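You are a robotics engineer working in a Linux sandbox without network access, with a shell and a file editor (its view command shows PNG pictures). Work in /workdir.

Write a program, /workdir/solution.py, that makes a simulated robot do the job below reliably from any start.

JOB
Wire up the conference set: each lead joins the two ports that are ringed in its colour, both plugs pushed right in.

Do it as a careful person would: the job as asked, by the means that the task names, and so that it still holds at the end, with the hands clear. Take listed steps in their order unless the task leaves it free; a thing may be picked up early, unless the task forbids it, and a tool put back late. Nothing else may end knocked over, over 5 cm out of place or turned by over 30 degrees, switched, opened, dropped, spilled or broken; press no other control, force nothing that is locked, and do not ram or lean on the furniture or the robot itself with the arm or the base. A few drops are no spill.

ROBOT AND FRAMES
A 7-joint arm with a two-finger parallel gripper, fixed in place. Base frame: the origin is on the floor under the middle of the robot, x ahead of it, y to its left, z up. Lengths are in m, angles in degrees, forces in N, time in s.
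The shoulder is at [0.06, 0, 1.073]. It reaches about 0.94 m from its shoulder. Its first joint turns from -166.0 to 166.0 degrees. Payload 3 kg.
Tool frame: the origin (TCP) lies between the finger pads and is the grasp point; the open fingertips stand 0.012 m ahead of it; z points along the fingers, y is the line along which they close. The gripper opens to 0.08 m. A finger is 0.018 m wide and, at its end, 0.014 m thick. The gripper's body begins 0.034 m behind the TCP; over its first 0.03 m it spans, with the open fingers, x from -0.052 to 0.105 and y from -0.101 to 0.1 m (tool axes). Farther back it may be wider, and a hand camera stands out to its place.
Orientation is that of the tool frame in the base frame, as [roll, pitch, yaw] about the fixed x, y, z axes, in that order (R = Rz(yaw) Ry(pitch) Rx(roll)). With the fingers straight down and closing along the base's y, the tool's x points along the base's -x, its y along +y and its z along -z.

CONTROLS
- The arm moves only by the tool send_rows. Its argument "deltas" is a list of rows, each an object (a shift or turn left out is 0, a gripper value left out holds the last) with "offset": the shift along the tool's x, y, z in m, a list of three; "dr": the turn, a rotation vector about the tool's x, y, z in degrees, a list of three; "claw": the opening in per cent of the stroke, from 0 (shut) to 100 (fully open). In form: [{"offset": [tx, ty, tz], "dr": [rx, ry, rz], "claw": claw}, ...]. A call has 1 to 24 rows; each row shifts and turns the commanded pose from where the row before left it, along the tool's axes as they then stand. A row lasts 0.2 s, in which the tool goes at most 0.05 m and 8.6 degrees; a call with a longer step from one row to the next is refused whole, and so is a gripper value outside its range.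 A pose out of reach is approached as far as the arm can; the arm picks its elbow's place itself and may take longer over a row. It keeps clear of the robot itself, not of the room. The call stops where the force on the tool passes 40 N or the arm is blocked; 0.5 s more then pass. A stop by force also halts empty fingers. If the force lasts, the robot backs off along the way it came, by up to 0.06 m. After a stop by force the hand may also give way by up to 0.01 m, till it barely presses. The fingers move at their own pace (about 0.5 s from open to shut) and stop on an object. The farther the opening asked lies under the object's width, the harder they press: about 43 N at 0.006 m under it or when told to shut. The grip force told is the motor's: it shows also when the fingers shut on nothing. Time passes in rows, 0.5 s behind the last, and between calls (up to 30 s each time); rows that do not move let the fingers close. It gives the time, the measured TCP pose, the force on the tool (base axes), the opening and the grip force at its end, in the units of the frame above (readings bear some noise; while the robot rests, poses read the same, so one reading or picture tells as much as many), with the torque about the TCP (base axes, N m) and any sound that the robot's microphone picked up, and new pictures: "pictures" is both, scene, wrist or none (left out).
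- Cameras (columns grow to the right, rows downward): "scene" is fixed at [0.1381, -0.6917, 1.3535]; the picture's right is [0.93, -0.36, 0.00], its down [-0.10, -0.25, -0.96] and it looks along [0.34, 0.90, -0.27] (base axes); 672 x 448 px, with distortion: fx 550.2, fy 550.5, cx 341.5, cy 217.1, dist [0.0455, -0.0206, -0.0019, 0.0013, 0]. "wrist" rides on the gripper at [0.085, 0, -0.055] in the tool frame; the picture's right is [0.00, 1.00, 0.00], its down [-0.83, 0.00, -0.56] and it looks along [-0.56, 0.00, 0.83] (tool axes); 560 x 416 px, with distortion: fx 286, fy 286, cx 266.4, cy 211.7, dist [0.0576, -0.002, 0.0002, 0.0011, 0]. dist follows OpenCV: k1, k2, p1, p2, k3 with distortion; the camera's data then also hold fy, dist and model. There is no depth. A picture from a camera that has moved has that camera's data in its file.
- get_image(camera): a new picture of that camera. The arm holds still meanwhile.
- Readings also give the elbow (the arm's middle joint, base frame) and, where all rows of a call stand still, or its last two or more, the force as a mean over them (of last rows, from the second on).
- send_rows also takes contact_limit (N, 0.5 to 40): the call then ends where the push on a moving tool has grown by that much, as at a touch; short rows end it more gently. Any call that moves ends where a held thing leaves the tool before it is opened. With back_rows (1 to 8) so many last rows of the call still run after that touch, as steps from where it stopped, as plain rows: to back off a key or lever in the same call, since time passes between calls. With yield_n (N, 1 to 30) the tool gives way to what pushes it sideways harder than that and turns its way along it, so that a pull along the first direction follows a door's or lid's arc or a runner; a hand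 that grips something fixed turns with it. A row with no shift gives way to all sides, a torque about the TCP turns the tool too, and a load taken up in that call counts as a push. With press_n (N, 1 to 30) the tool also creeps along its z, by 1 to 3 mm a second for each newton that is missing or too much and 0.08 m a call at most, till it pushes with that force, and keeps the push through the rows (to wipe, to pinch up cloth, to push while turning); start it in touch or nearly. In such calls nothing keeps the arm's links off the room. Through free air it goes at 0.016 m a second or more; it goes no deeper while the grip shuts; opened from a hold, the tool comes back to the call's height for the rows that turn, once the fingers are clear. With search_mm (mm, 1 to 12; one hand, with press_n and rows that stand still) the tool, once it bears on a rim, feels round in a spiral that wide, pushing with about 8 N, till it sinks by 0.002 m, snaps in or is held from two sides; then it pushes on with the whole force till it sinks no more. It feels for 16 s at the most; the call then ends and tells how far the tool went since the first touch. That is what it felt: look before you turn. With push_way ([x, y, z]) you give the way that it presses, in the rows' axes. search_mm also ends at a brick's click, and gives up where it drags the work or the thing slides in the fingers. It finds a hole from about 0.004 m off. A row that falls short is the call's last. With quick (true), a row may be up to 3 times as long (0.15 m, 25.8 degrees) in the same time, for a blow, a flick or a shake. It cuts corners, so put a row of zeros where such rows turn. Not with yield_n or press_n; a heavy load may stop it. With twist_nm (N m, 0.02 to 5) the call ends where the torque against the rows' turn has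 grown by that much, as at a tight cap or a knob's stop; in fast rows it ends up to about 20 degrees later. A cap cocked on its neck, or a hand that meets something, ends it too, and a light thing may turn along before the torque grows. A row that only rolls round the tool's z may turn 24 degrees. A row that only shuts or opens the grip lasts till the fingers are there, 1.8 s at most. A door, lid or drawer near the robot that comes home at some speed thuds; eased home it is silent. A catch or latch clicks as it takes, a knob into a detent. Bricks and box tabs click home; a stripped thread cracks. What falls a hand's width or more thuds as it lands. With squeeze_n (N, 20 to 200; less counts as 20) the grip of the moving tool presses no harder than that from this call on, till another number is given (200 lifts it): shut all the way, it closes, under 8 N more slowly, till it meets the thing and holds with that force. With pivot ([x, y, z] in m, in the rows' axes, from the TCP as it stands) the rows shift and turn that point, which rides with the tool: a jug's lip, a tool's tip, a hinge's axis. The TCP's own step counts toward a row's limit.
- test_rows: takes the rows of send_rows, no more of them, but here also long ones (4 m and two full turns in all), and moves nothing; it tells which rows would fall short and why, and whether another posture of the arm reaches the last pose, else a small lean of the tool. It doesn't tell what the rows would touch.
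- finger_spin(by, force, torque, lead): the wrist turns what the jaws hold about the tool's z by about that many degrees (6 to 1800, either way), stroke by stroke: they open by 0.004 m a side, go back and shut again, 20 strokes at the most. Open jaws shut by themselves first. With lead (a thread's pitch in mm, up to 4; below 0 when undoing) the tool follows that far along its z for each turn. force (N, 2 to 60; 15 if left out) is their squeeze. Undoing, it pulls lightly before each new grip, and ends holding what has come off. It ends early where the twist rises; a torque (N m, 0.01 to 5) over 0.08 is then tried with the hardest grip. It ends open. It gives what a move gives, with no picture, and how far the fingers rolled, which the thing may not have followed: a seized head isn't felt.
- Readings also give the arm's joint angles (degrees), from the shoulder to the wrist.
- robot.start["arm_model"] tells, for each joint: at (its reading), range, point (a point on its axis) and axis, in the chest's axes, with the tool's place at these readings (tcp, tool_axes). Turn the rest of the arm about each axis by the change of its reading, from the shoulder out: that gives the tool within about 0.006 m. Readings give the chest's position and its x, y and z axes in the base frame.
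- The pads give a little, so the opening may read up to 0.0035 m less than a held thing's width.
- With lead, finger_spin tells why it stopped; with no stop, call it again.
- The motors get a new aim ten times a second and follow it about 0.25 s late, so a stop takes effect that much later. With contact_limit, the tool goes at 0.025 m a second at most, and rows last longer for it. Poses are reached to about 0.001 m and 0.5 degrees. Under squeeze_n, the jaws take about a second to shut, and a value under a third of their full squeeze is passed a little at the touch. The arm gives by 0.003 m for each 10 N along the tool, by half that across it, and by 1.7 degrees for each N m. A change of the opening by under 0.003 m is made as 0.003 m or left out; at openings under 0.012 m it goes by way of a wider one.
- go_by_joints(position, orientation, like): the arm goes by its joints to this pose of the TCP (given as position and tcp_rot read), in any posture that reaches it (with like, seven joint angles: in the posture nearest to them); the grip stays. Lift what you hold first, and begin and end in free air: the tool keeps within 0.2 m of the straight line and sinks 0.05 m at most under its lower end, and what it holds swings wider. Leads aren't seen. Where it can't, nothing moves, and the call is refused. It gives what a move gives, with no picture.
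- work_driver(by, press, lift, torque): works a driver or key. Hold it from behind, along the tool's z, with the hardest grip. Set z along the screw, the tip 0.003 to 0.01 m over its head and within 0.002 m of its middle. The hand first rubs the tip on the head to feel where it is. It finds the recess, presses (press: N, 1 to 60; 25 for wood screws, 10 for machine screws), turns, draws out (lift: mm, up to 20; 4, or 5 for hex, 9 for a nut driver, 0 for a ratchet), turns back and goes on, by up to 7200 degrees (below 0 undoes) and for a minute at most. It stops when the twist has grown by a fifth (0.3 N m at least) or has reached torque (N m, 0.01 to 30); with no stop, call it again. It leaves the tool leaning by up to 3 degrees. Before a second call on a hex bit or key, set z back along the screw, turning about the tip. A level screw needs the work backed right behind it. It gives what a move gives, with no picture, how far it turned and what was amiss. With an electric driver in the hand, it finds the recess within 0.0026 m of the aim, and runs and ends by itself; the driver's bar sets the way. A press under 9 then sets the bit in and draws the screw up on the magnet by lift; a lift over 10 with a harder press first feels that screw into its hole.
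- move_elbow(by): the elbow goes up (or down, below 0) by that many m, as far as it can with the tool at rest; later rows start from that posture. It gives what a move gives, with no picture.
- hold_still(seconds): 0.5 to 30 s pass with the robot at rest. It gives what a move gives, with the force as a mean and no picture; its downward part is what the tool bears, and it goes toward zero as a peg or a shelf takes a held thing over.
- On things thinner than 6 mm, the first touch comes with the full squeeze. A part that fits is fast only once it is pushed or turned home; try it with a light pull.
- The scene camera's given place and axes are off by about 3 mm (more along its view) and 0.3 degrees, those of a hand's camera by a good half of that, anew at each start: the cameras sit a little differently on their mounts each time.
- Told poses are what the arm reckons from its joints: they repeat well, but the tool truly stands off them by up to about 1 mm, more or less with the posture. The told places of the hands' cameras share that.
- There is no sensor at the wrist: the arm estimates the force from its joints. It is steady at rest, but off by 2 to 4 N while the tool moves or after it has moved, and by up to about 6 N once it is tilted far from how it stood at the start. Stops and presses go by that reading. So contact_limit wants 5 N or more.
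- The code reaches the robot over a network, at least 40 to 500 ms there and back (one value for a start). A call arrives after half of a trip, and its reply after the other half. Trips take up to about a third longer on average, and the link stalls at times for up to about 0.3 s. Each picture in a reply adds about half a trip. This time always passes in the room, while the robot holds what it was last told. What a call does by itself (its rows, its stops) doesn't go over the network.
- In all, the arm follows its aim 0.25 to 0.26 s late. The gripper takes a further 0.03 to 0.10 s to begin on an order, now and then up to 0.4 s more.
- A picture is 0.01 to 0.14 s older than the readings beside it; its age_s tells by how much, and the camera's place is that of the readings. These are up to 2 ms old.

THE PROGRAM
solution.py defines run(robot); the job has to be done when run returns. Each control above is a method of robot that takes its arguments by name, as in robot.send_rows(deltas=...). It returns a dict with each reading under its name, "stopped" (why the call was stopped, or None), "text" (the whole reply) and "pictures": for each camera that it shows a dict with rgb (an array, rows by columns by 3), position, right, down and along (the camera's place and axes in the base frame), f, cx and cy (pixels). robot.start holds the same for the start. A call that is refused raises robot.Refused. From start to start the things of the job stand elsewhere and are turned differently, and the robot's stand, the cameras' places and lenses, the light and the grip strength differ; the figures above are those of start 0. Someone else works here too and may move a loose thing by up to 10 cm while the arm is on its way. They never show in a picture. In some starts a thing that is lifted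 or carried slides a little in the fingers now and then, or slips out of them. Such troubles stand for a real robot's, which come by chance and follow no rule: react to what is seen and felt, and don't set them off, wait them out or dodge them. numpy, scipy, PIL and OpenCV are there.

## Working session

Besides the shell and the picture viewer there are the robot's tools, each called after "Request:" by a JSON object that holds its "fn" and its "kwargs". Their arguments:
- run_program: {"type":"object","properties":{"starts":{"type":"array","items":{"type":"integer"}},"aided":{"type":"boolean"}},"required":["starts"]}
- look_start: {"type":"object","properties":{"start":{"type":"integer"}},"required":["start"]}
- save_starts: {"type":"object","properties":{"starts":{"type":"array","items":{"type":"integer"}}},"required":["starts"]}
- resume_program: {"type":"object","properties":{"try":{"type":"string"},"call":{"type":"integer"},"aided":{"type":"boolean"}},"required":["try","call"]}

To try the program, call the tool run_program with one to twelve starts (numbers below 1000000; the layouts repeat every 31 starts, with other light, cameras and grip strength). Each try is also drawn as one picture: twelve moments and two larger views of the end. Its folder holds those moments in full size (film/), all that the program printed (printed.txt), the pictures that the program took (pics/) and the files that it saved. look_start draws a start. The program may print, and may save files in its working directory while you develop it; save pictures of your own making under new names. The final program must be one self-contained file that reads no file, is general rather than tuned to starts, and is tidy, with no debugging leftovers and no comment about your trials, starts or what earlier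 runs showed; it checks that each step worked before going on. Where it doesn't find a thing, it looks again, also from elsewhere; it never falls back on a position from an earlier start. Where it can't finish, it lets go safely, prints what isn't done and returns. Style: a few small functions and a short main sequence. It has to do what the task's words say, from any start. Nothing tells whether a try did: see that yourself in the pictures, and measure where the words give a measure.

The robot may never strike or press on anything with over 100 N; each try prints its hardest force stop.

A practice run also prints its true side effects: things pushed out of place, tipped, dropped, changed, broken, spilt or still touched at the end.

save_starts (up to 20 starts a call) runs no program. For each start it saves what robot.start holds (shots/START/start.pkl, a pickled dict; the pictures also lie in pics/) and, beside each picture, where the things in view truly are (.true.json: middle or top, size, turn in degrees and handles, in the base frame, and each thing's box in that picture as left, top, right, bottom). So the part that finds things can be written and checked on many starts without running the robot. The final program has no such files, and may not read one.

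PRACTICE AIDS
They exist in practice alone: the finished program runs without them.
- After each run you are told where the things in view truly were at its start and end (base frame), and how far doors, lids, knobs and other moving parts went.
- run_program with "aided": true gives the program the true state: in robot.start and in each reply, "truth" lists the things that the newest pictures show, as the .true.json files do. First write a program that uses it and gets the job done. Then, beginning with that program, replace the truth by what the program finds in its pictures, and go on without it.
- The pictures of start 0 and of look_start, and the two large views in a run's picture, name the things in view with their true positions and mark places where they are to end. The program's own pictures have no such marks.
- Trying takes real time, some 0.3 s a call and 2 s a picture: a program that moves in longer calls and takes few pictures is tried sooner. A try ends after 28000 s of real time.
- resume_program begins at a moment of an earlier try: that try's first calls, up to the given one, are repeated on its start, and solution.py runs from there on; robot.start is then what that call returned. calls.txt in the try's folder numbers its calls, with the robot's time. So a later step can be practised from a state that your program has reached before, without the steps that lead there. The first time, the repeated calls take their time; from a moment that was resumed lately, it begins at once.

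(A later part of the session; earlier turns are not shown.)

```bash
cd /workdir; cat dev/p/z_dbg.py; cat dev/lg.sh dev/sm.sh dev/pics.py dev/tile.py dev/ed.py
```

```text
# ======== development logging
import time as _t, pickle as _pk
_L=open('log.txt','w');_N=[0];_H=[None]
def _log(*a): print(*a,file=_L,flush=True)
def _m(p): return '('+' '.join('%.1f'%(x*1e3) for x in p)+')'
def _a(p): return '['+' '.join('%.1f'%x for x in p)+']'
_TR=open('truth.txt','w');_CAP=750;_TCAP=2400;_T0=_t.time()
class _Stop(Exception): pass
class _Rob:
    def __init__(s,r): s._r=r;s.n=0;s.truth=None
    def __getattr__(s,k):
        f=getattr(s._r,k)
        if k in('start','Refused'): return f
        def g(**kw):
            if s.n>_CAP or _t.time()-_T0>_TCAP: raise _Stop()
            r=f(**kw);s.n+=1
            if r.get('truth') is not None: s.truth=r['truth']
            if k=='get_image' and s.truth and s.n>30:
                h=_H[0];print('#%d'%s.n,' '.join(q['name'][0]+'(%.0f %.0f %.0f)'%tuple((np.array(q['centre'])-h.origin)@h.axes*1e3) for q in s.truth if q['name'].endswith(' plug')),file=_TR,flush=True)
            if k=='send_rows':
                o={a:b for a,b in kw.items() if a not in('deltas','push_way')};h=_H[0]
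                if h and(o or r['stopped'] or r.get('heard')):
                    p=(np.array(r['position'])-h.origin)@h.axes
                    _log('     #%d'%s.n,o,_m(p),'F',_a(np.array(r['force'])@h.axes),'op %.1f'%(r['opening']*1e3),r.get('heard',''),(r['stopped'] or '')[:110],r.get('the tool went since the first touch',''))
            return r
        return g
def _true(colour,c):
    h=_H[0];best=None
    for q in (h.robot.truth or []):
        if q['name']==colour+' plug':
            yw=q['yaw']-angles_of(h.axes)[2];pt=90-q['tilt'];a=turned([pt,0,yw])[:,1]
            ce=(np.array(q['centre'])-h.origin)@h.axes+a*(0.005-KINDS[colour].tip/2)
            if best is None or norm(ce-c)<norm(best[0]-c): best=(ce,pt,(yw+180)%360-180)
    return '' if best is None else 'TRUE-est %s pitch %d yaw %.0f'%(_m(best[0]-c),best[1],best[2])
_COL={1:(0,0,255),2:(0,200,200),3:(0,200,0),4:(255,80,0),5:(255,0,200)}
_S={}
def _draw(tag,pos,rot,half,stroke=None):
    patch,plug=_S['patch'],_S['plug'];x=plug.centre[0];K=1400
    px=lambda p:((np.atleast_2d(p)[:,:2]-[x-.13,0.02])*[K,-K]).astype(np.int32)
    im=np.full((int(.235*K),int(.26*K),3),255,np.uint8);cv2.line(im,(0,28),(999,28),(0,0,0),1)
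    for b in patch.cables:
        c=_COL[int(b[4])];cv2.circle(im,tuple(map(int,px(b)[0])),max(1,int(b[3]*K)),c if b[2]<0.004 else tuple(int(a*.55) for a in c) if b[2]<0.012 else tuple(int(a*.35+160) for a in c),-1)
    for p in patch.plugs:
        for i,sh in enumerate(p.shapes()): cv2.fillConvexPoly(im,cv2.convexHull(px(sh)),_COL[LABELS[p.colour]] if i<2 else (150,150,150))
    if pos is not None:
        for sg in(-1,1):
            q=pos+np.array([[a,sg*b,0.012] for a in(-.009,.009) for b in(half,half+.014)])@rot.T
            cv2.polylines(im,[cv2.convexHull(px(q))],True,(0,0,0),1)
        if stroke is not None: cv2.arrowedLine(im,tuple(map(int,px(pos)[0])),tuple(map(int,px(pos+stroke)[0])),(0,0,0),1)
    cv2.putText(im,'%d #%d %s %s'%(_N[0],_H[0].robot.n,plug.colour,tag),(3,16),0,0.5,(0,0,0),1)
    cv2.rectangle(im,(0,0),im.shape[1::-1],(0,0,0),1)
    cv2.imwrite('plan_%03d.png'%_N[0],im);_N[0]+=1
def _wrap(owner,name,after=None,before=None):
    f=owner[name] if isinstance(owner,dict) else getattr(owner,name)
    def g(*a,**k):
        if before: before(*a,**k)
        r=f(*a,**k)
        if after: after(r,*a,**k)
        return r
    owner.__setitem__(name,g) if isinstance(owner,dict) else setattr(owner,name,g)
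_G=globals()
_wrap(Hand,'__init__',lambda r,h,rb:_H.__setitem__(0,h))
def _ports(r,h):
    _log('frame',h.origin.round(4),_a(angles_of(h.axes)),'mount',_m(h.mount[:3]),_a(np.degrees(h.mount[3:])),'#',h.robot.n)
    _log(' '.join('%s%s%s'%(p.colour[0],_m(p.centre),_a(p.angles[:2])) for p in sorted(r,key=lambda p:p.centre[0])))
    _pk.dump(dict(origin=h.origin,axes=h.axes,mount=h.mount,ports=[vars(p) for p in r]),open('frame.pkl','wb'))
_wrap(_G,'measure_ports',_ports)
_wrap(Job,'connect',lambda r,j,p,*a:_log('== result',p,p.filled),lambda j,p,*a:_log('== connect',p,a[0],'FIRST'*(len(a)>1),'#%d t%.0f'%(j.hand.robot.n,j.hand.reply['clock'])))
def _loc(r,j,p):
    plug,patch=r
    if plug is None: _log('  NOT FOUND',[c[0]+_m(x[:2]) for c,x in j.spots]);return
    _S.update(plug=plug,patch=patch);_log('  found #%d'%j.hand.robot.n,_m(plug.centre),_a(angles_of(plug.axes)),_true(plug.colour,plug.centre))
_wrap(Job,'locate',_loc)
def _pg(r,h,plug,port,ar,*w):
    if not w: _log('  grasp',r and 'cost %.2f open %.0f at %s %s'%(r.cost,r.opening*1e3,_m(r.position),_a(r.angles)))
_wrap(_G,'plan_grasp',_pg)
def _pn(r,*a):
    _log('  nudge',r and 'cost %.2f %s tilt %d at %s by %s'%(r.cost,'drag' if r.pressing else 'hook',r.tilt,_m(r.position),_m(r.stroke)),'plan',_N[0])
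    _draw('nudge %.1f'%r.cost,r.position,attitude([r.tilt,0,0]),0,r.stroke) if r else _draw('stuck',None,None,0)
_wrap(_G,'plan_nudge',_pn)
_wrap(_G,'pick_up',lambda r,h,p,g:_log('  pick_up',r,'op %.1f'%(h.reply['opening']*1e3),'plan',_N[0]-1),lambda h,p,g:_draw('grasp %.1f'%g.cost,g.position,attitude(g.angles),g.opening/2))
def _fp(r,views,guess,slack):
    if len(views)==1: _log('    fit #%d'%_H[0].robot.n,'d',_m(guess.own(r.centre)),_a(angles_of(guess.axes.T@r.axes)),'match %.2f'%r.match,'pitch %.1f'%angles_of(r.axes)[0],_true(r.colour,r.centre))
_wrap(_G,'fit_plug',_fp)
_wrap(Hand,'look',lambda r,h:_S.__setitem__('view',r))
def _mh(r,h,held):
    _S['k']=_S.get('k',0)+1
    g=h.position+h.rotation@held.centre
    _log('    held','NONE' if r is None else 'same' if r is held else 'CORRECTED',_true(held.colour,g),'nominal pitch %.1f'%angles_of(h.rotation@held.axes)[0],'sample',_S['k'])
    p=dict(_S['view'].picture)
    _pk.dump(dict(pic=p,origin=h.origin,axes=h.axes,mount=h.mount,pos=h.position,rot=h.rotation,held=vars(held),truth=h.robot.truth,n=h.robot.n),open('held_%03d.pkl'%_S['k'],'wb'))
_wrap(_G,'measure_held',_mh)
def _pi(r,h,held,port): _log('  push_in',r,'tip',_m(h.position+h.rotation@held.front-port.centre+held.kind.tip*AHEAD),h.sounds)
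_wrap(_G,'push_in',_pi,lambda h,held,port:_log('  start tip',_m(h.position+h.rotation@held.front-port.centre+held.kind.tip*AHEAD),_a(angles_of(h.rotation@held.axes))))
_run=run
def run(robot):
    import traceback
    t=_t.time()
    try: _run(_Rob(robot))
    except _Stop: _log('CAPPED')
    except Exception:
        _log(traceback.format_exc());raise
    _log('END calls',_H[0].robot.n,'real %.0f'%(_t.time()-t),'clock %.0f'%_H[0].reply['clock'],'from',_t.strftime('%H:%M:%S',_t.gmtime(t)))
#!/bin/sh
# compact log view
sed -e 's/stopped in row \([0-9]*\): the force on the tool changed.*/STOP\1/' -e 's/stopped in row \([0-9]*\): it sank.*/SANK/' -e "s/{'contact_limit': \([0-9]*\)}/cl\1/" -e "s/{'press_n': 12, 'search_mm': .}/search/" -e 's/np.float64//g' -e 's/TRUE-est/T-e/' "$1" | sed 's,stopped in row \([0-9]*\): the force on the tool passed its limit at \([0-9]*\).*,LIMIT \2,' | cut -c1-200
#!/bin/sh
# summary of a batch
cd /workdir
for d in $(ls -d runs/$1_start* | sort -t t -k3 -n); do f=$d/log.txt
echo "$d $(tail -n1 $f | cut -c5-32) nudges $(grep -c 'nudge cost' $f) pickF $(grep -c 'pick_up False' $f) pushF $(grep -c 'push_in False' $f) NONE $(grep -c 'held NONE' $f) NF $(grep -c 'NOT FOUND' $f) resF $(grep -c 'result.*False' $f) FIRST $(grep -c FIRST $f) blocked $(grep -c 'blocked' $f) left $(grep -c 'left the tool' $f) $(grep -c 'result.*True' $f)/10 $(grep -o 'CAPPED\|Traceback' $f)"
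done
import glob,json,pickle,numpy as np,sys
# pics.py run call_from call_to -> picture files of those calls (by order of get_image)
run=sys.argv[1];a,b=map(int,sys.argv[2:4])
calls=[int(l.split()[0]) for l in open(f'../runs/{run}/calls.txt') if 'get_image' in l]
fs=sorted(glob.glob(f'../runs/{run}/pics/*_wrist.json'),key=lambda f:int(f.split('/')[-1].split('_')[0]))[1:]
d=pickle.load(open(f'../runs/{run}/frame.pkl','rb'))
assert len(fs)==len(calls),(len(fs),len(calls))
for c,f in zip(calls,fs):
    if a<=c<=b:
        p=(np.array(json.load(open(f))['position'])-d['origin'])@d['axes']
        print(f[:-4]+'png');print(c,f.split('/')[-1][:-11],p.round(2),end='; ',file=sys.stderr)
import sys,cv2,numpy as np
# tile.py out cols scale [crop x0,y0,x1,y1 | -] files...
out,cols,sc,crop=sys.argv[1],int(sys.argv[2]),float(sys.argv[3]),sys.argv[4]
ims=[]
for f in sys.argv[5:]:
    a=cv2.imread(f)
    if crop!='-':
        x0,y0,x1,y1=map(int,crop.split(','));a=a[y0:y1,x0:x1]
    a=cv2.resize(a,None,fx=sc,fy=sc,interpolation=cv2.INTER_CUBIC if sc>1 else cv2.INTER_AREA)
    cv2.putText(a,f.split('/')[-1][:-4],(3,14),0,0.5,(0,255,255),1)
    ims.append(a)
h=max(a.shape[0] for a in ims);w=max(a.shape[1] for a in ims)
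ims=[cv2.copyMakeBorder(a,0,h-a.shape[0],0,w-a.shape[1],0) for a in ims]
while len(ims)%cols: ims.append(ims[0]*0)
cv2.imwrite(out,np.vstack([np.hstack(ims[i:i+cols]) for i in range(0,len(ims),cols)]))
def sub(f,a,b):
    f='/workdir/dev/p/'+f
    s=open(f).read(); assert s.count(a)==1,(f,a,s.count(a)); open(f,'w').write(s.replace(a,b))
def between(f,a,b,new):
    f='/workdir/dev/p/'+f
    s=open(f).read(); assert s.count(a)==1,(f,a,s.count(a)); i=s.index(a); j=s.index(b,i+1) if b else len(s); open(f,'w').write(s[:i]+new+s[j:])
```

```bash
cd /workdir; sh dev/lg.sh runs/014_start8/log.txt | grep -v '^     #.*\(cl7\|cl8\|cl12\) .*[0-9] *$' | cut -c1-170 | head -230
```

```text
frame [0.6379 0.1432 0.9264] [0.0 0.0 -48.5] mount (1.0 -1.2 -2.9) [-0.1 0.0 -0.0] # 38
g(-449.6 -0.0 48.1)[27.0 0.0] r(-324.4 -0.1 48.1)[22.0 0.0] g(-215.8 -0.0 48.0)[10.0 0.0] r(-167.6 0.1 48.0)[10.0 0.0] b(-119.8 0.0 48.0)[10.0 0.0] y(-71.8 0.1 48.0)[10.0
== connect the yellow port of the hub 2.5  #38 t47
  found #52 (-138.6 -80.6 6.5) [0.0 0.0 85.7] T-e (0.0 0.3 -0.9) pitch 0 yaw 87
  grasp None
  nudge cost 0.52 hook tilt 20 at (-134.6 -60.9 19.4) by (0.0 -45.6 0.0) plan 0
     #56 cl15 (-134.8 -105.9 18.8) F [-0.2 0.8 0.7] op 0.0   
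  found #63 (-138.0 -123.6 6.5) [0.0 0.0 98.1] T-e (-0.0 -1.0 -0.9) pitch 0 yaw 99
  grasp cost 0.09 open 31 at (-133.5 -123.0 14.9) [10.0 0.0 98.1]
    fit #65 d (-0.3 0.4 -0.0) [0.0 -0.0 0.3] match 0.97 pitch 0.0 T-e (0.4 -0.6 -0.9) pitch 0 yaw 99
  pick_up True op 18.2 plan 1
    fit #71 d (-0.4 -0.0 -0.7) [0.8 0.0 0.0] match 0.98 pitch 0.9 T-e (0.4 -1.5 0.5) pitch 0 yaw 1
    held same T-e (0.0 -1.5 -0.2) pitch 0 yaw 1 nominal pitch 0.1 sample 1
  start tip (-0.1 -3.7 -0.3) [0.1 0.0 -0.3]
     #75 search (-71.6 -23.2 57.2) F [0.4 -1.3 0.7] op 18.2  SANK
     #76 cl24 (-71.4 -19.4 57.3) F [1.5 4.8 0.8] op 18.2 snap STOP10
  push_in True tip (0.9 13.0 0.2) snap
== result the yellow port of the hub True
== connect the purple port of its device 2.5  #79 t124
  found #85 (202.4 -68.4 6.5) [0.0 0.0 -91.4] T-e (1.1 -0.5 -0.9) pitch 0 yaw -92
  grasp None
  nudge cost 0.77 hook tilt 20 at (194.4 -52.2 19.4) by (0.0 -56.7 0.0) plan 2
     #89 cl15 (194.6 -108.5 18.7) F [0.1 1.8 -0.4] op 0.0   
  found #96 (198.5 -121.2 6.5) [0.0 0.0 -91.2] T-e (1.2 -0.4 -0.9) pitch 0 yaw -91
  grasp cost 0.55 open 25 at (188.5 -121.0 17.9) [10.0 0.0 -91.2]
    fit #98 d (0.5 0.4 -0.0) [0.0 0.0 -0.5] match 0.94 pitch 0.0 T-e (0.9 0.1 -0.9) pitch 0 yaw -91
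  pick_up True op 12.1 plan 3
    fit #104 d (-0.6 0.0 0.0) [1.8 0.0 -0.1] match 0.84 pitch 2.2 T-e (0.7 0.4 -0.1) pitch 0 yaw -0
    held same T-e (0.2 0.4 -0.1) pitch 0 yaw -0 nominal pitch 0.4 sample 2
  start tip (-0.6 -2.8 0.7) [-0.4 0.2 0.4]
     #108 search (320.9 -26.6 59.5) F [1.1 2.6 0.6] op 12.1 snap SANK
  push_in True tip (0.4 9.0 -0.4) snap
== result the purple port of its device True
== connect the purple port of the hub 2.5  #111 t184
  found #119 (-134.9 -92.3 6.5) [0.0 0.0 81.6] T-e (-0.2 -0.4 -0.9) pitch 0 yaw 83
  grasp None
  nudge cost 0.44 hook tilt 20 at (-130.9 -74.7 19.4) by (0.0 -35.0 0.0) plan 4
     #123 cl15 (-131.5 -110.1 20.1) F [-0.4 1.5 -0.9] op 0.0   
  found #130 (-132.4 -122.9 6.5) [0.0 0.0 91.0] T-e (0.7 -0.8 -0.9) pitch 0 yaw 92
  grasp cost 0.09 open 25 at (-127.9 -122.8 14.9) [10.0 0.0 91.0]
    fit #132 d (-0.6 0.7 -0.0) [0.0 0.0 0.3] match 0.95 pitch 0.0 T-e (1.3 -0.2 -0.9) pitch 0 yaw 92
  pick_up True op 12.2 plan 5
    fit #138 d (-0.7 0.0 -0.2) [0.4 0.0 0.1] match 0.88 pitch 0.6 T-e (0.7 -0.6 -0.3) pitch 0 yaw 1
    held same T-e (-0.0 -0.6 -0.5) pitch 0 yaw 1 nominal pitch 0.2 sample 3
  start tip (0.2 -3.5 -0.0) [0.2 0.3 -0.2]
     #142 search (-22.7 -24.4 56.2) F [0.3 1.6 -1.5] op 12.2  SANK
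     #143 cl24 (-22.5 -19.7 56.2) F [-1.2 -3.1 0.0] op 12.2 snap STOP13
  push_in True tip (0.7 10.0 -0.1) snap
== result the purple port of the hub True
== connect the red port of the hub 2.5  #146 t248
  found #160 (-248.1 -103.2 6.5) [0.0 0.0 -86.2] T-e (1.2 -0.7 -0.9) pitch 0 yaw -87
  grasp cost 0.34 open 25 at (-252.8 -104.2 16.4) [10.0 4.0 -86.2]
    fit #162 d (0.4 0.3 -0.0) [0.0 0.0 -1.1] match 0.95 pitch 0.0 T-e (0.9 -0.3 -0.9) pitch 0 yaw -87
  pick_up True op 12.3 plan 6
    fit #168 d (-0.6 0.0 1.1) [-1.4 0.0 -0.1] match 0.93 pitch -1.4 T-e (1.5 1.0 -0.8) pitch 0 yaw -0
    held same T-e (0.9 1.0 0.2) pitch 0 yaw -0 nominal pitch 0.1 sample 4
  start tip (-0.7 -2.9 -0.2) [-0.0 0.1 0.4]
     #172 cl24 (-167.2 -21.4 56.9) F [2.3 -1.5 1.3] op 12.2 snap STOP15
  push_in True tip (0.4 12.8 -0.5) snap
== result the red port of the hub True
== connect the green port of the hub 2.5  #175 t297
  found #181 (-191.9 -138.6 6.5) [0.0 0.0 -86.8] T-e (1.0 0.0 -0.9) pitch 0 yaw -87
  grasp cost 0.09 open 25 at (-196.4 -138.9 14.9) [10.0 0.0 -86.8]
    fit #183 d (0.0 0.3 -0.0) [0.0 0.0 -0.2] match 0.94 pitch 0.0 T-e (0.7 0.0 -0.9) pitch 0 yaw -87
  pick_up True op 12.2 plan 7
    fit #189 d (-0.6 0.0 0.3) [0.0 0.0 -0.1] match 0.85 pitch 0.1 T-e (1.3 0.9 -0.9) pitch 0 yaw -1
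    held same T-e (0.7 0.9 -0.6) pitch 0 yaw -1 nominal pitch 0.1 sample 5
  start tip (0.5 -3.2 0.6) [0.1 -0.1 0.0]
     #193 cl24 (-215.1 -20.3 57.1) F [1.4 -7.4 0.9] op 12.2 snap STOP14
  push_in True tip (0.8 12.9 -0.0) snap
== result the green port of the hub True
== connect the blue port of its device 2.5  #196 t331
  found #202 (303.2 -66.7 6.5) [0.0 0.0 -48.8] T-e (0.6 -0.7 -0.9) pitch 0 yaw -49
  grasp None
  nudge cost 3.55 drag tilt 0 at (289.2 -66.7 25.0) by (66.0 -60.9 0.0) plan 8
     #206 {'press_n': 6} (344.5 -108.8 26.9) F [-18.5 26.6 9.2] op 0.0   
     #208 {} (337.1 -106.3 91.0) F [-7.8 14.7 -6.6] op 0.0  LIMIT 53
  found #214 (327.6 -89.4 6.5) [0.0 0.0 -71.9] T-e (1.1 -2.8 -0.9) pitch 0 yaw -72
  grasp None
  nudge cost 4.41 hook tilt 30 at (308.6 -77.7 19.9) by (-15.0 -82.2 0.0) plan 9
     #218 cl15 (290.4 -152.7 21.5) F [-0.1 14.6 4.4] op 0.2   
     #220 {} (333.1 -185.6 140.6) F [-1.1 -0.2 2.0] op 0.0 pop  
  found #225 (331.8 -153.3 6.5) [0.0 0.0 -87.0] T-e (0.7 0.3 -0.9) pitch 0 yaw -87
== connect the yellow port of its device 2.5 FIRST #225 t377
  found #231 (311.1 -171.4 6.5) [0.0 0.0 -107.8] T-e (0.8 -0.8 0.0) pitch 3 yaw -107
  grasp None
  nudge cost 2.79 drag tilt 0 at (297.1 -167.4 25.0) by (-33.0 0.0 0.0) plan 10
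     #235 {'press_n': 6} (272.3 -166.0 24.5) F [1.3 -0.8 0.6] op 0.0  LIMIT 40
  found #242 (297.6 -171.6 6.5) [0.0 0.0 -106.8] T-e (0.9 -0.7 0.1) pitch 2 yaw -107
  grasp cost 1.11 open 31 at (284.8 -168.7 19.0) [22.0 4.0 -106.8]
    fit #244 d (0.2 1.0 -0.0) [-0.0 0.0 -0.3] match 0.95 pitch -0.0 T-e (0.0 -0.2 0.1) pitch 2 yaw -107
  pick_up True op 18.3 plan 11
    fit #250 d (-0.6 -0.0 0.9) [-2.4 0.0 -0.1] match 0.96 pitch -2.2 T-e (0.6 0.3 -0.8) pitch 2 yaw -1
    held same T-e (-0.0 0.3 0.1) pitch 2 yaw -1 nominal pitch 0.2 sample 6
  start tip (0.2 -3.6 0.1) [0.0 0.2 -0.1]
     #254 search (199.2 -35.0 63.7) F [1.6 1.2 -2.6] op 18.2  SANK
     #255 cl24 (199.8 -34.2 63.7) F [-2.4 -3.9 0.2] op 18.1  STOP11
     #256 cl36 (200.7 -33.7 63.7) F [-2.7 -3.9 1.6] op 18.2  STOP15
  push_in False tip (1.1 6.3 1.8) 
    fit #259 d (-0.5 0.0 0.7) [-2.0 0.0 0.0] match 0.96 pitch -2.4 T-e (1.1 0.1 -0.8) pitch 3 yaw 1
    held same T-e (0.7 0.1 -0.1) pitch 3 yaw 1 nominal pitch -0.5 sample 7
  start tip (0.3 -3.2 0.6) [0.2 -0.1 0.2]
     #263 search (202.3 -33.4 61.4) F [0.2 1.0 0.6] op 18.1  SANK
     #264 cl24 (202.6 -32.0 61.3) F [-2.8 -2.7 1.8] op 18.2  STOP11
     #265 cl36 (203.0 -29.8 60.8) F [-0.7 -2.7 0.5] op 18.2  STOP18
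  push_in False tip (1.7 10.6 -0.5) 
    fit #268 d (-0.3 -0.0 1.4) [-0.6 0.0 0.0] match 0.97 pitch -0.6 T-e (0.7 -0.2 -0.6) pitch 1 yaw 1
    held same T-e (0.4 -0.2 0.8) pitch 1 yaw 1 nominal pitch -0.1 sample 8
  start tip (0.4 -3.2 0.3) [-0.1 0.0 0.0]
     #272 search (201.9 -32.4 61.0) F [0.6 0.3 -0.6] op 18.1  SANK
     #273 cl24 (202.3 -31.3 61.0) F [-1.1 -3.4 1.8] op 18.1  STOP12
     #274 cl36 (202.3 -27.4 60.2) F [-2.4 -4.1 1.1] op 18.1 snap LIMIT 40
  push_in True tip (1.2 13.0 -1.0) snap
== result the yellow port of its device True
  found #283 (330.1 -153.3 6.5) [0.0 0.0 -88.4] T-e (0.3 -0.6 -0.9) pitch 0 yaw -88
  grasp cost 5.29 open 31 at (317.3 -153.6 16.0) [22.0 0.0 -88.4]
  nudge cost 1.40 hook tilt 20 at (318.1 -134.4 19.4) by (0.0 -17.1 0.0) plan 12
     #287 cl15 (318.6 -152.4 20.0) F [-0.7 1.2 0.2] op 0.0   
  found #294 (329.9 -168.0 6.5) [0.0 0.0 -89.5] T-e (0.7 -0.7 -0.9) pitch 0 yaw -89
  grasp cost 5.29 open 31 at (317.1 -168.1 16.0) [22.0 0.0 -89.5]
  nudge cost 2.40 drag tilt 0 at (343.9 -172.0 25.0) by (-16.5 0.0 0.0) plan 13
     #298 {'press_n': 6} (328.0 -172.4 25.6) F [3.7 -1.4 3.8] op 0.0   
  found #305 (320.8 -170.6 6.5) [0.0 0.0 -89.3] T-e (1.5 -0.1 -0.9) pitch 0 yaw -89
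  grasp cost 5.93 open 31 at (306.7 -171.7 19.0) [22.0 4.0 -89.3]
  nudge cost 1.89 drag tilt 0 at (334.8 -170.6 25.0) by (49.5 0.0 0.0) plan 14
     #309 {'press_n': 6} (384.7 -171.4 20.3) F [-0.4 -2.1 1.1] op 0.0   
== result the blue port of its device False
== connect the blue port of the hub 2.5  #310 t547
  found #316 (-59.7 -154.4 6.5) [0.0 0.0 88.5] T-e (0.3 -0.2 -0.9) pitch 0 yaw 89
  grasp cost 0.09 open 31 at (-55.3 -154.5 14.9) [10.0 0.0 88.5]
    fit #318 d (-0.3 1.4 0.0) [0.1 0.0 0.1] match 0.97 pitch 0.1 T-e (1.7 0.1 -0.9) pitch 0 yaw 89
  pick_up True op 18.2 plan 15
    fit #324 d (-1.0 0.0 0.4) [-0.1 0.0 0.1] match 0.94 pitch 0.1 T-e (1.0 -0.7 -0.3) pitch 0 yaw 1
    held same T-e (-0.0 -0.7 0.1) pitch 0 yaw 1 nominal pitch 0.2 sample 9
  start tip (-0.2 -3.1 -0.4) [-0.3 -0.1 -0.1]
     #328 search (-119.0 -22.4 58.1) F [-1.2 1.4 1.4] op 18.2  SANK
     #329 cl24 (-119.0 -20.4 58.2) F [0.0 2.8 -0.1] op 18.2  STOP8
     #330 cl36 (-119.0 -17.7 57.8) F [-4.0 -4.4 4.6] op 18.2 snap STOP14
  push_in True tip (1.0 9.8 -0.5) snap
== result the blue port of the hub True
== connect the red port of its device 2.5  #333 t598
  found #343 (-471.4 -127.8 6.5) [0.0 0.0 86.4] T-e (0.5 -0.1 -0.9) pitch 0 yaw 87
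  grasp cost 0.27 open 25 at (-462.0 -128.4 17.5) [22.0 0.0 86.4]
    fit #345 d (-0.6 -0.6 -0.0) [0.0 0.0 0.6] match 0.95 pitch 0.0 T-e (-0.1 0.6 -0.9) pitch 0 yaw 87
  pick_up True op 12.1 plan 16
    fit #351 d (-0.7 0.0 0.5) [-0.9 0.0 0.1] match 0.94 pitch -1.1 T-e (0.4 0.0 -1.0) pitch 0 yaw 1
    held same T-e (-0.3 0.0 -0.6) pitch 0 yaw 1 nominal pitch -0.2 sample 10
  start tip (-1.3 -3.4 -0.7) [0.2 -0.3 0.2]
     #355 cl24 (-324.1 -25.2 59.4) F [2.9 -4.3 3.1] op 12.1 snap STOP14
  push_in True tip (0.4 14.0 -0.4) snap
== result the red port of its device True
== connect the green port of its device 2.5  #358 t637
  found #364 (-550.1 -157.6 6.5) [0.0 0.0 86.3] T-e (0.3 -0.7 -0.9) pitch 0 yaw 87
  grasp cost 0.09 open 25 at (-535.1 -158.6 16.3) [27.0 0.0 86.3]
    fit #366 d (-0.0 -1.1 -0.0) [0.0 0.0 -0.6] match 0.93 pitch 0.0 T-e (-0.8 -0.6 -0.9) pitch 0 yaw 87
  pick_up True op 12.1 plan 17
    fit #372 d (-0.7 0.0 0.1) [2.2 0.0 0.0] match 0.72 pitch 2.2 T-e (0.7 -0.6 -0.6) pitch 0 yaw 1
    held same T-e (-0.0 -0.6 -0.5) pitch 0 yaw 1 nominal pitch 0.0 sample 11
  start tip (-0.0 -2.8 -0.3) [-0.2 -0.1 0.1]
     #376 cl24 (-449.3 -30.3 58.1) F [2.1 -5.7 2.2] op 12.1 snap STOP15
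  push_in True tip (0.4 13.8 -0.1) snap
== result the green port of its device True
== connect the blue port of its device 4  #379 t672
  found #387 (191.1 -167.7 6.5) [0.0 0.0 -90.0] T-e (1.3 -0.4 -0.9) pitch 0 yaw -90
  grasp cost 5.60 open 27 at (178.3 -167.7 16.0) [22.0 0.0 -90.0]
  nudge cost 1.31 drag tilt 0 at (198.1 -167.7 25.0) by (16.5 0.8 0.0) plan 18
     #391 {'press_n': 6} (213.7 -166.0 24.5) F [-1.9 -0.9 8.0] op 0.0   
  found #398 (207.3 -165.9 6.5) [0.0 0.0 -84.3] T-e (1.3 -0.5 -0.9) pitch 0 yaw -84
  grasp cost 5.29 open 31 at (194.6 -167.1 16.0) [22.0 0.0 -84.3]
  nudge cost 1.24 drag tilt 0 at (207.3 -165.9 25.0) by (16.5 0.0 0.0) plan 19
     #402 {'press_n': 6} (223.2 -164.9 24.6) F [-3.2 -0.2 6.2] op 0.0   
  found #409 (216.3 -165.0 6.5) [0.0 0.0 -86.3] T-e (1.5 -0.1 -0.9) pitch 0 yaw -86
  grasp cost 5.29 open 31 at (203.5 -165.8 16.0) [22.0 0.0 -86.3]
  nudge cost 1.23 drag tilt 0 at (216.3 -165.0 25.0) by (16.5 0.0 0.0) plan 20
     #413 {'press_n': 6} (231.6 -164.7 24.5) F [-2.4 -0.1 6.6] op 0.0   
  found #420 (221.3 -164.4 6.5) [0.0 0.0 -92.0] T-e (0.8 -0.5 -0.9) pitch 0 yaw -92
  grasp cost 5.29 open 31 at (208.4 -163.9 16.0) [22.0 0.0 -92.0]
  nudge cost 1.21 drag tilt 0 at (221.3 -164.4 25.0) by (16.5 0.0 0.0) plan 21
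     #424 {'press_n': 6} (236.1 -164.5 24.4) F [-0.4 -0.6 5.5] op 0.0   
  found #431 (223.2 -162.1 6.5) [0.0 0.0 -97.3] T-e (0.8 -0.6 -0.9) pitch 0 yaw -97
  grasp cost 5.29 open 31 at (210.5 -160.5 16.0) [22.0 0.0 -97.3]
  nudge cost 1.37 drag tilt 0 at (223.2 -162.1 25.0) by (16.5 11.1 0.0) plan 22
     #435 {'press_n': 6} (239.5 -150.7 24.4) F [-2.8 -2.4 6.8] op 0.0   
  found #442 (226.0 -152.2 6.5) [0.0 0.0 -93.9] T-e (1.6 -0.3 -0.9) pitch 0 yaw -94
  grasp cost 5.29 open 31 at (213.2 -151.3 16.0) [22.0 0.0 -93.9]
  nudge cost 1.30 hook tilt 20 at (222.0 -132.5 19.4) by (0.0 -18.4 0.0) plan 23
     #446 cl15 (221.8 -150.4 20.5) F [0.1 3.3 3.6] op 0.0   
== result the blue port of its device False
== connect the blue port of its device 8  #447 t777
  found #453 (222.3 -168.0 6.5) [0.0 0.0 -97.7] T-e (0.7 -0.5 -0.9) pitch 0 yaw -98
  grasp cost 5.29 open 31 at (209.5 -166.2 16.0) [22.0 0.0 -97.7]
    fit #455 d (-0.0 0.8 -0.0) [-0.0 0.0 -0.3] match 0.93 pitch -0.0 T-e (-0.1 -0.4 -0.9) pitch 0 yaw -98
  pick_up True op 18.4 plan 24
    fit #461 d (-0.5 0.0 1.9) [1.5 0.0 0.1] match 0.91 pitch 1.8 T-e (0.6 2.4 -1.6) pitch -4 yaw 2
    held CORRECTED T-e (0.1 2.4 0.3) pitch -4 yaw 2 nominal pitch 0.3 sample 12
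  start tip (-1.0 -3.2 -0.1) [-0.2 0.1 -0.1]
     #465 search (82.2 -35.8 55.4) F [0.6 0.1 0.1] op 18.1  SANK
  push_in False tip (1.2 1.1 -1.1) 
    fit #469 d (-0.8 0.0 2.2) [3.6 0.0 -0.0] match 0.94 pitch 3.4 T-e (0.7 2.2 -1.2) pitch -6 yaw 1
    held CORRECTED T-e (-0.0 2.2 1.0) pitch -6 yaw 1 nominal pitch -0.2 sample 13
  start tip (0.7 -3.6 0.8) [0.2 0.1 -0.1]
     #473 search (81.6 -34.4 60.2) F [-0.8 -7.1 -3.3] op 18.1   [0.0023, 0.0014, 0.0031]
     #475 cl24 (81.6 -29.4 59.3) F [-0.5 -4.0 0.6] op 18.1 snap STOP15
  push_in True tip (1.2 7.2 2.6) snap
== result the blue port of its device True
END calls 479 real 1178 clock 854 from 17:52:47
```

```bash
cd /workdir/dev; python tile.py ../viz/a.png 4 1 - $(for i in 008 009 010 011 012 013 014 018 019 022 023 024; do echo ../runs/014_start8/plan_$i.png; done); python tile.py ../viz/b.png 3 0.9 - $(python pics.py 014_start8 197 226)
```

```text
198 231 [ 0.31 -0.28  0.17]; 200 233 [ 0.25 -0.16  0.19]; 202 235 [ 0.34 -0.16  0.19]; 209 243 [ 0.34 -0.19  0.14]; 212 246 [ 0.27 -0.16  0.19]; 214 248 [ 0.35 -0.16  0.19]; 221 256 [ 0.33 -0.28  0.17]; 223 258 [ 0.28 -0.17  0.19]; 225 260 [ 0.36 -0.17  0.19]; 
```

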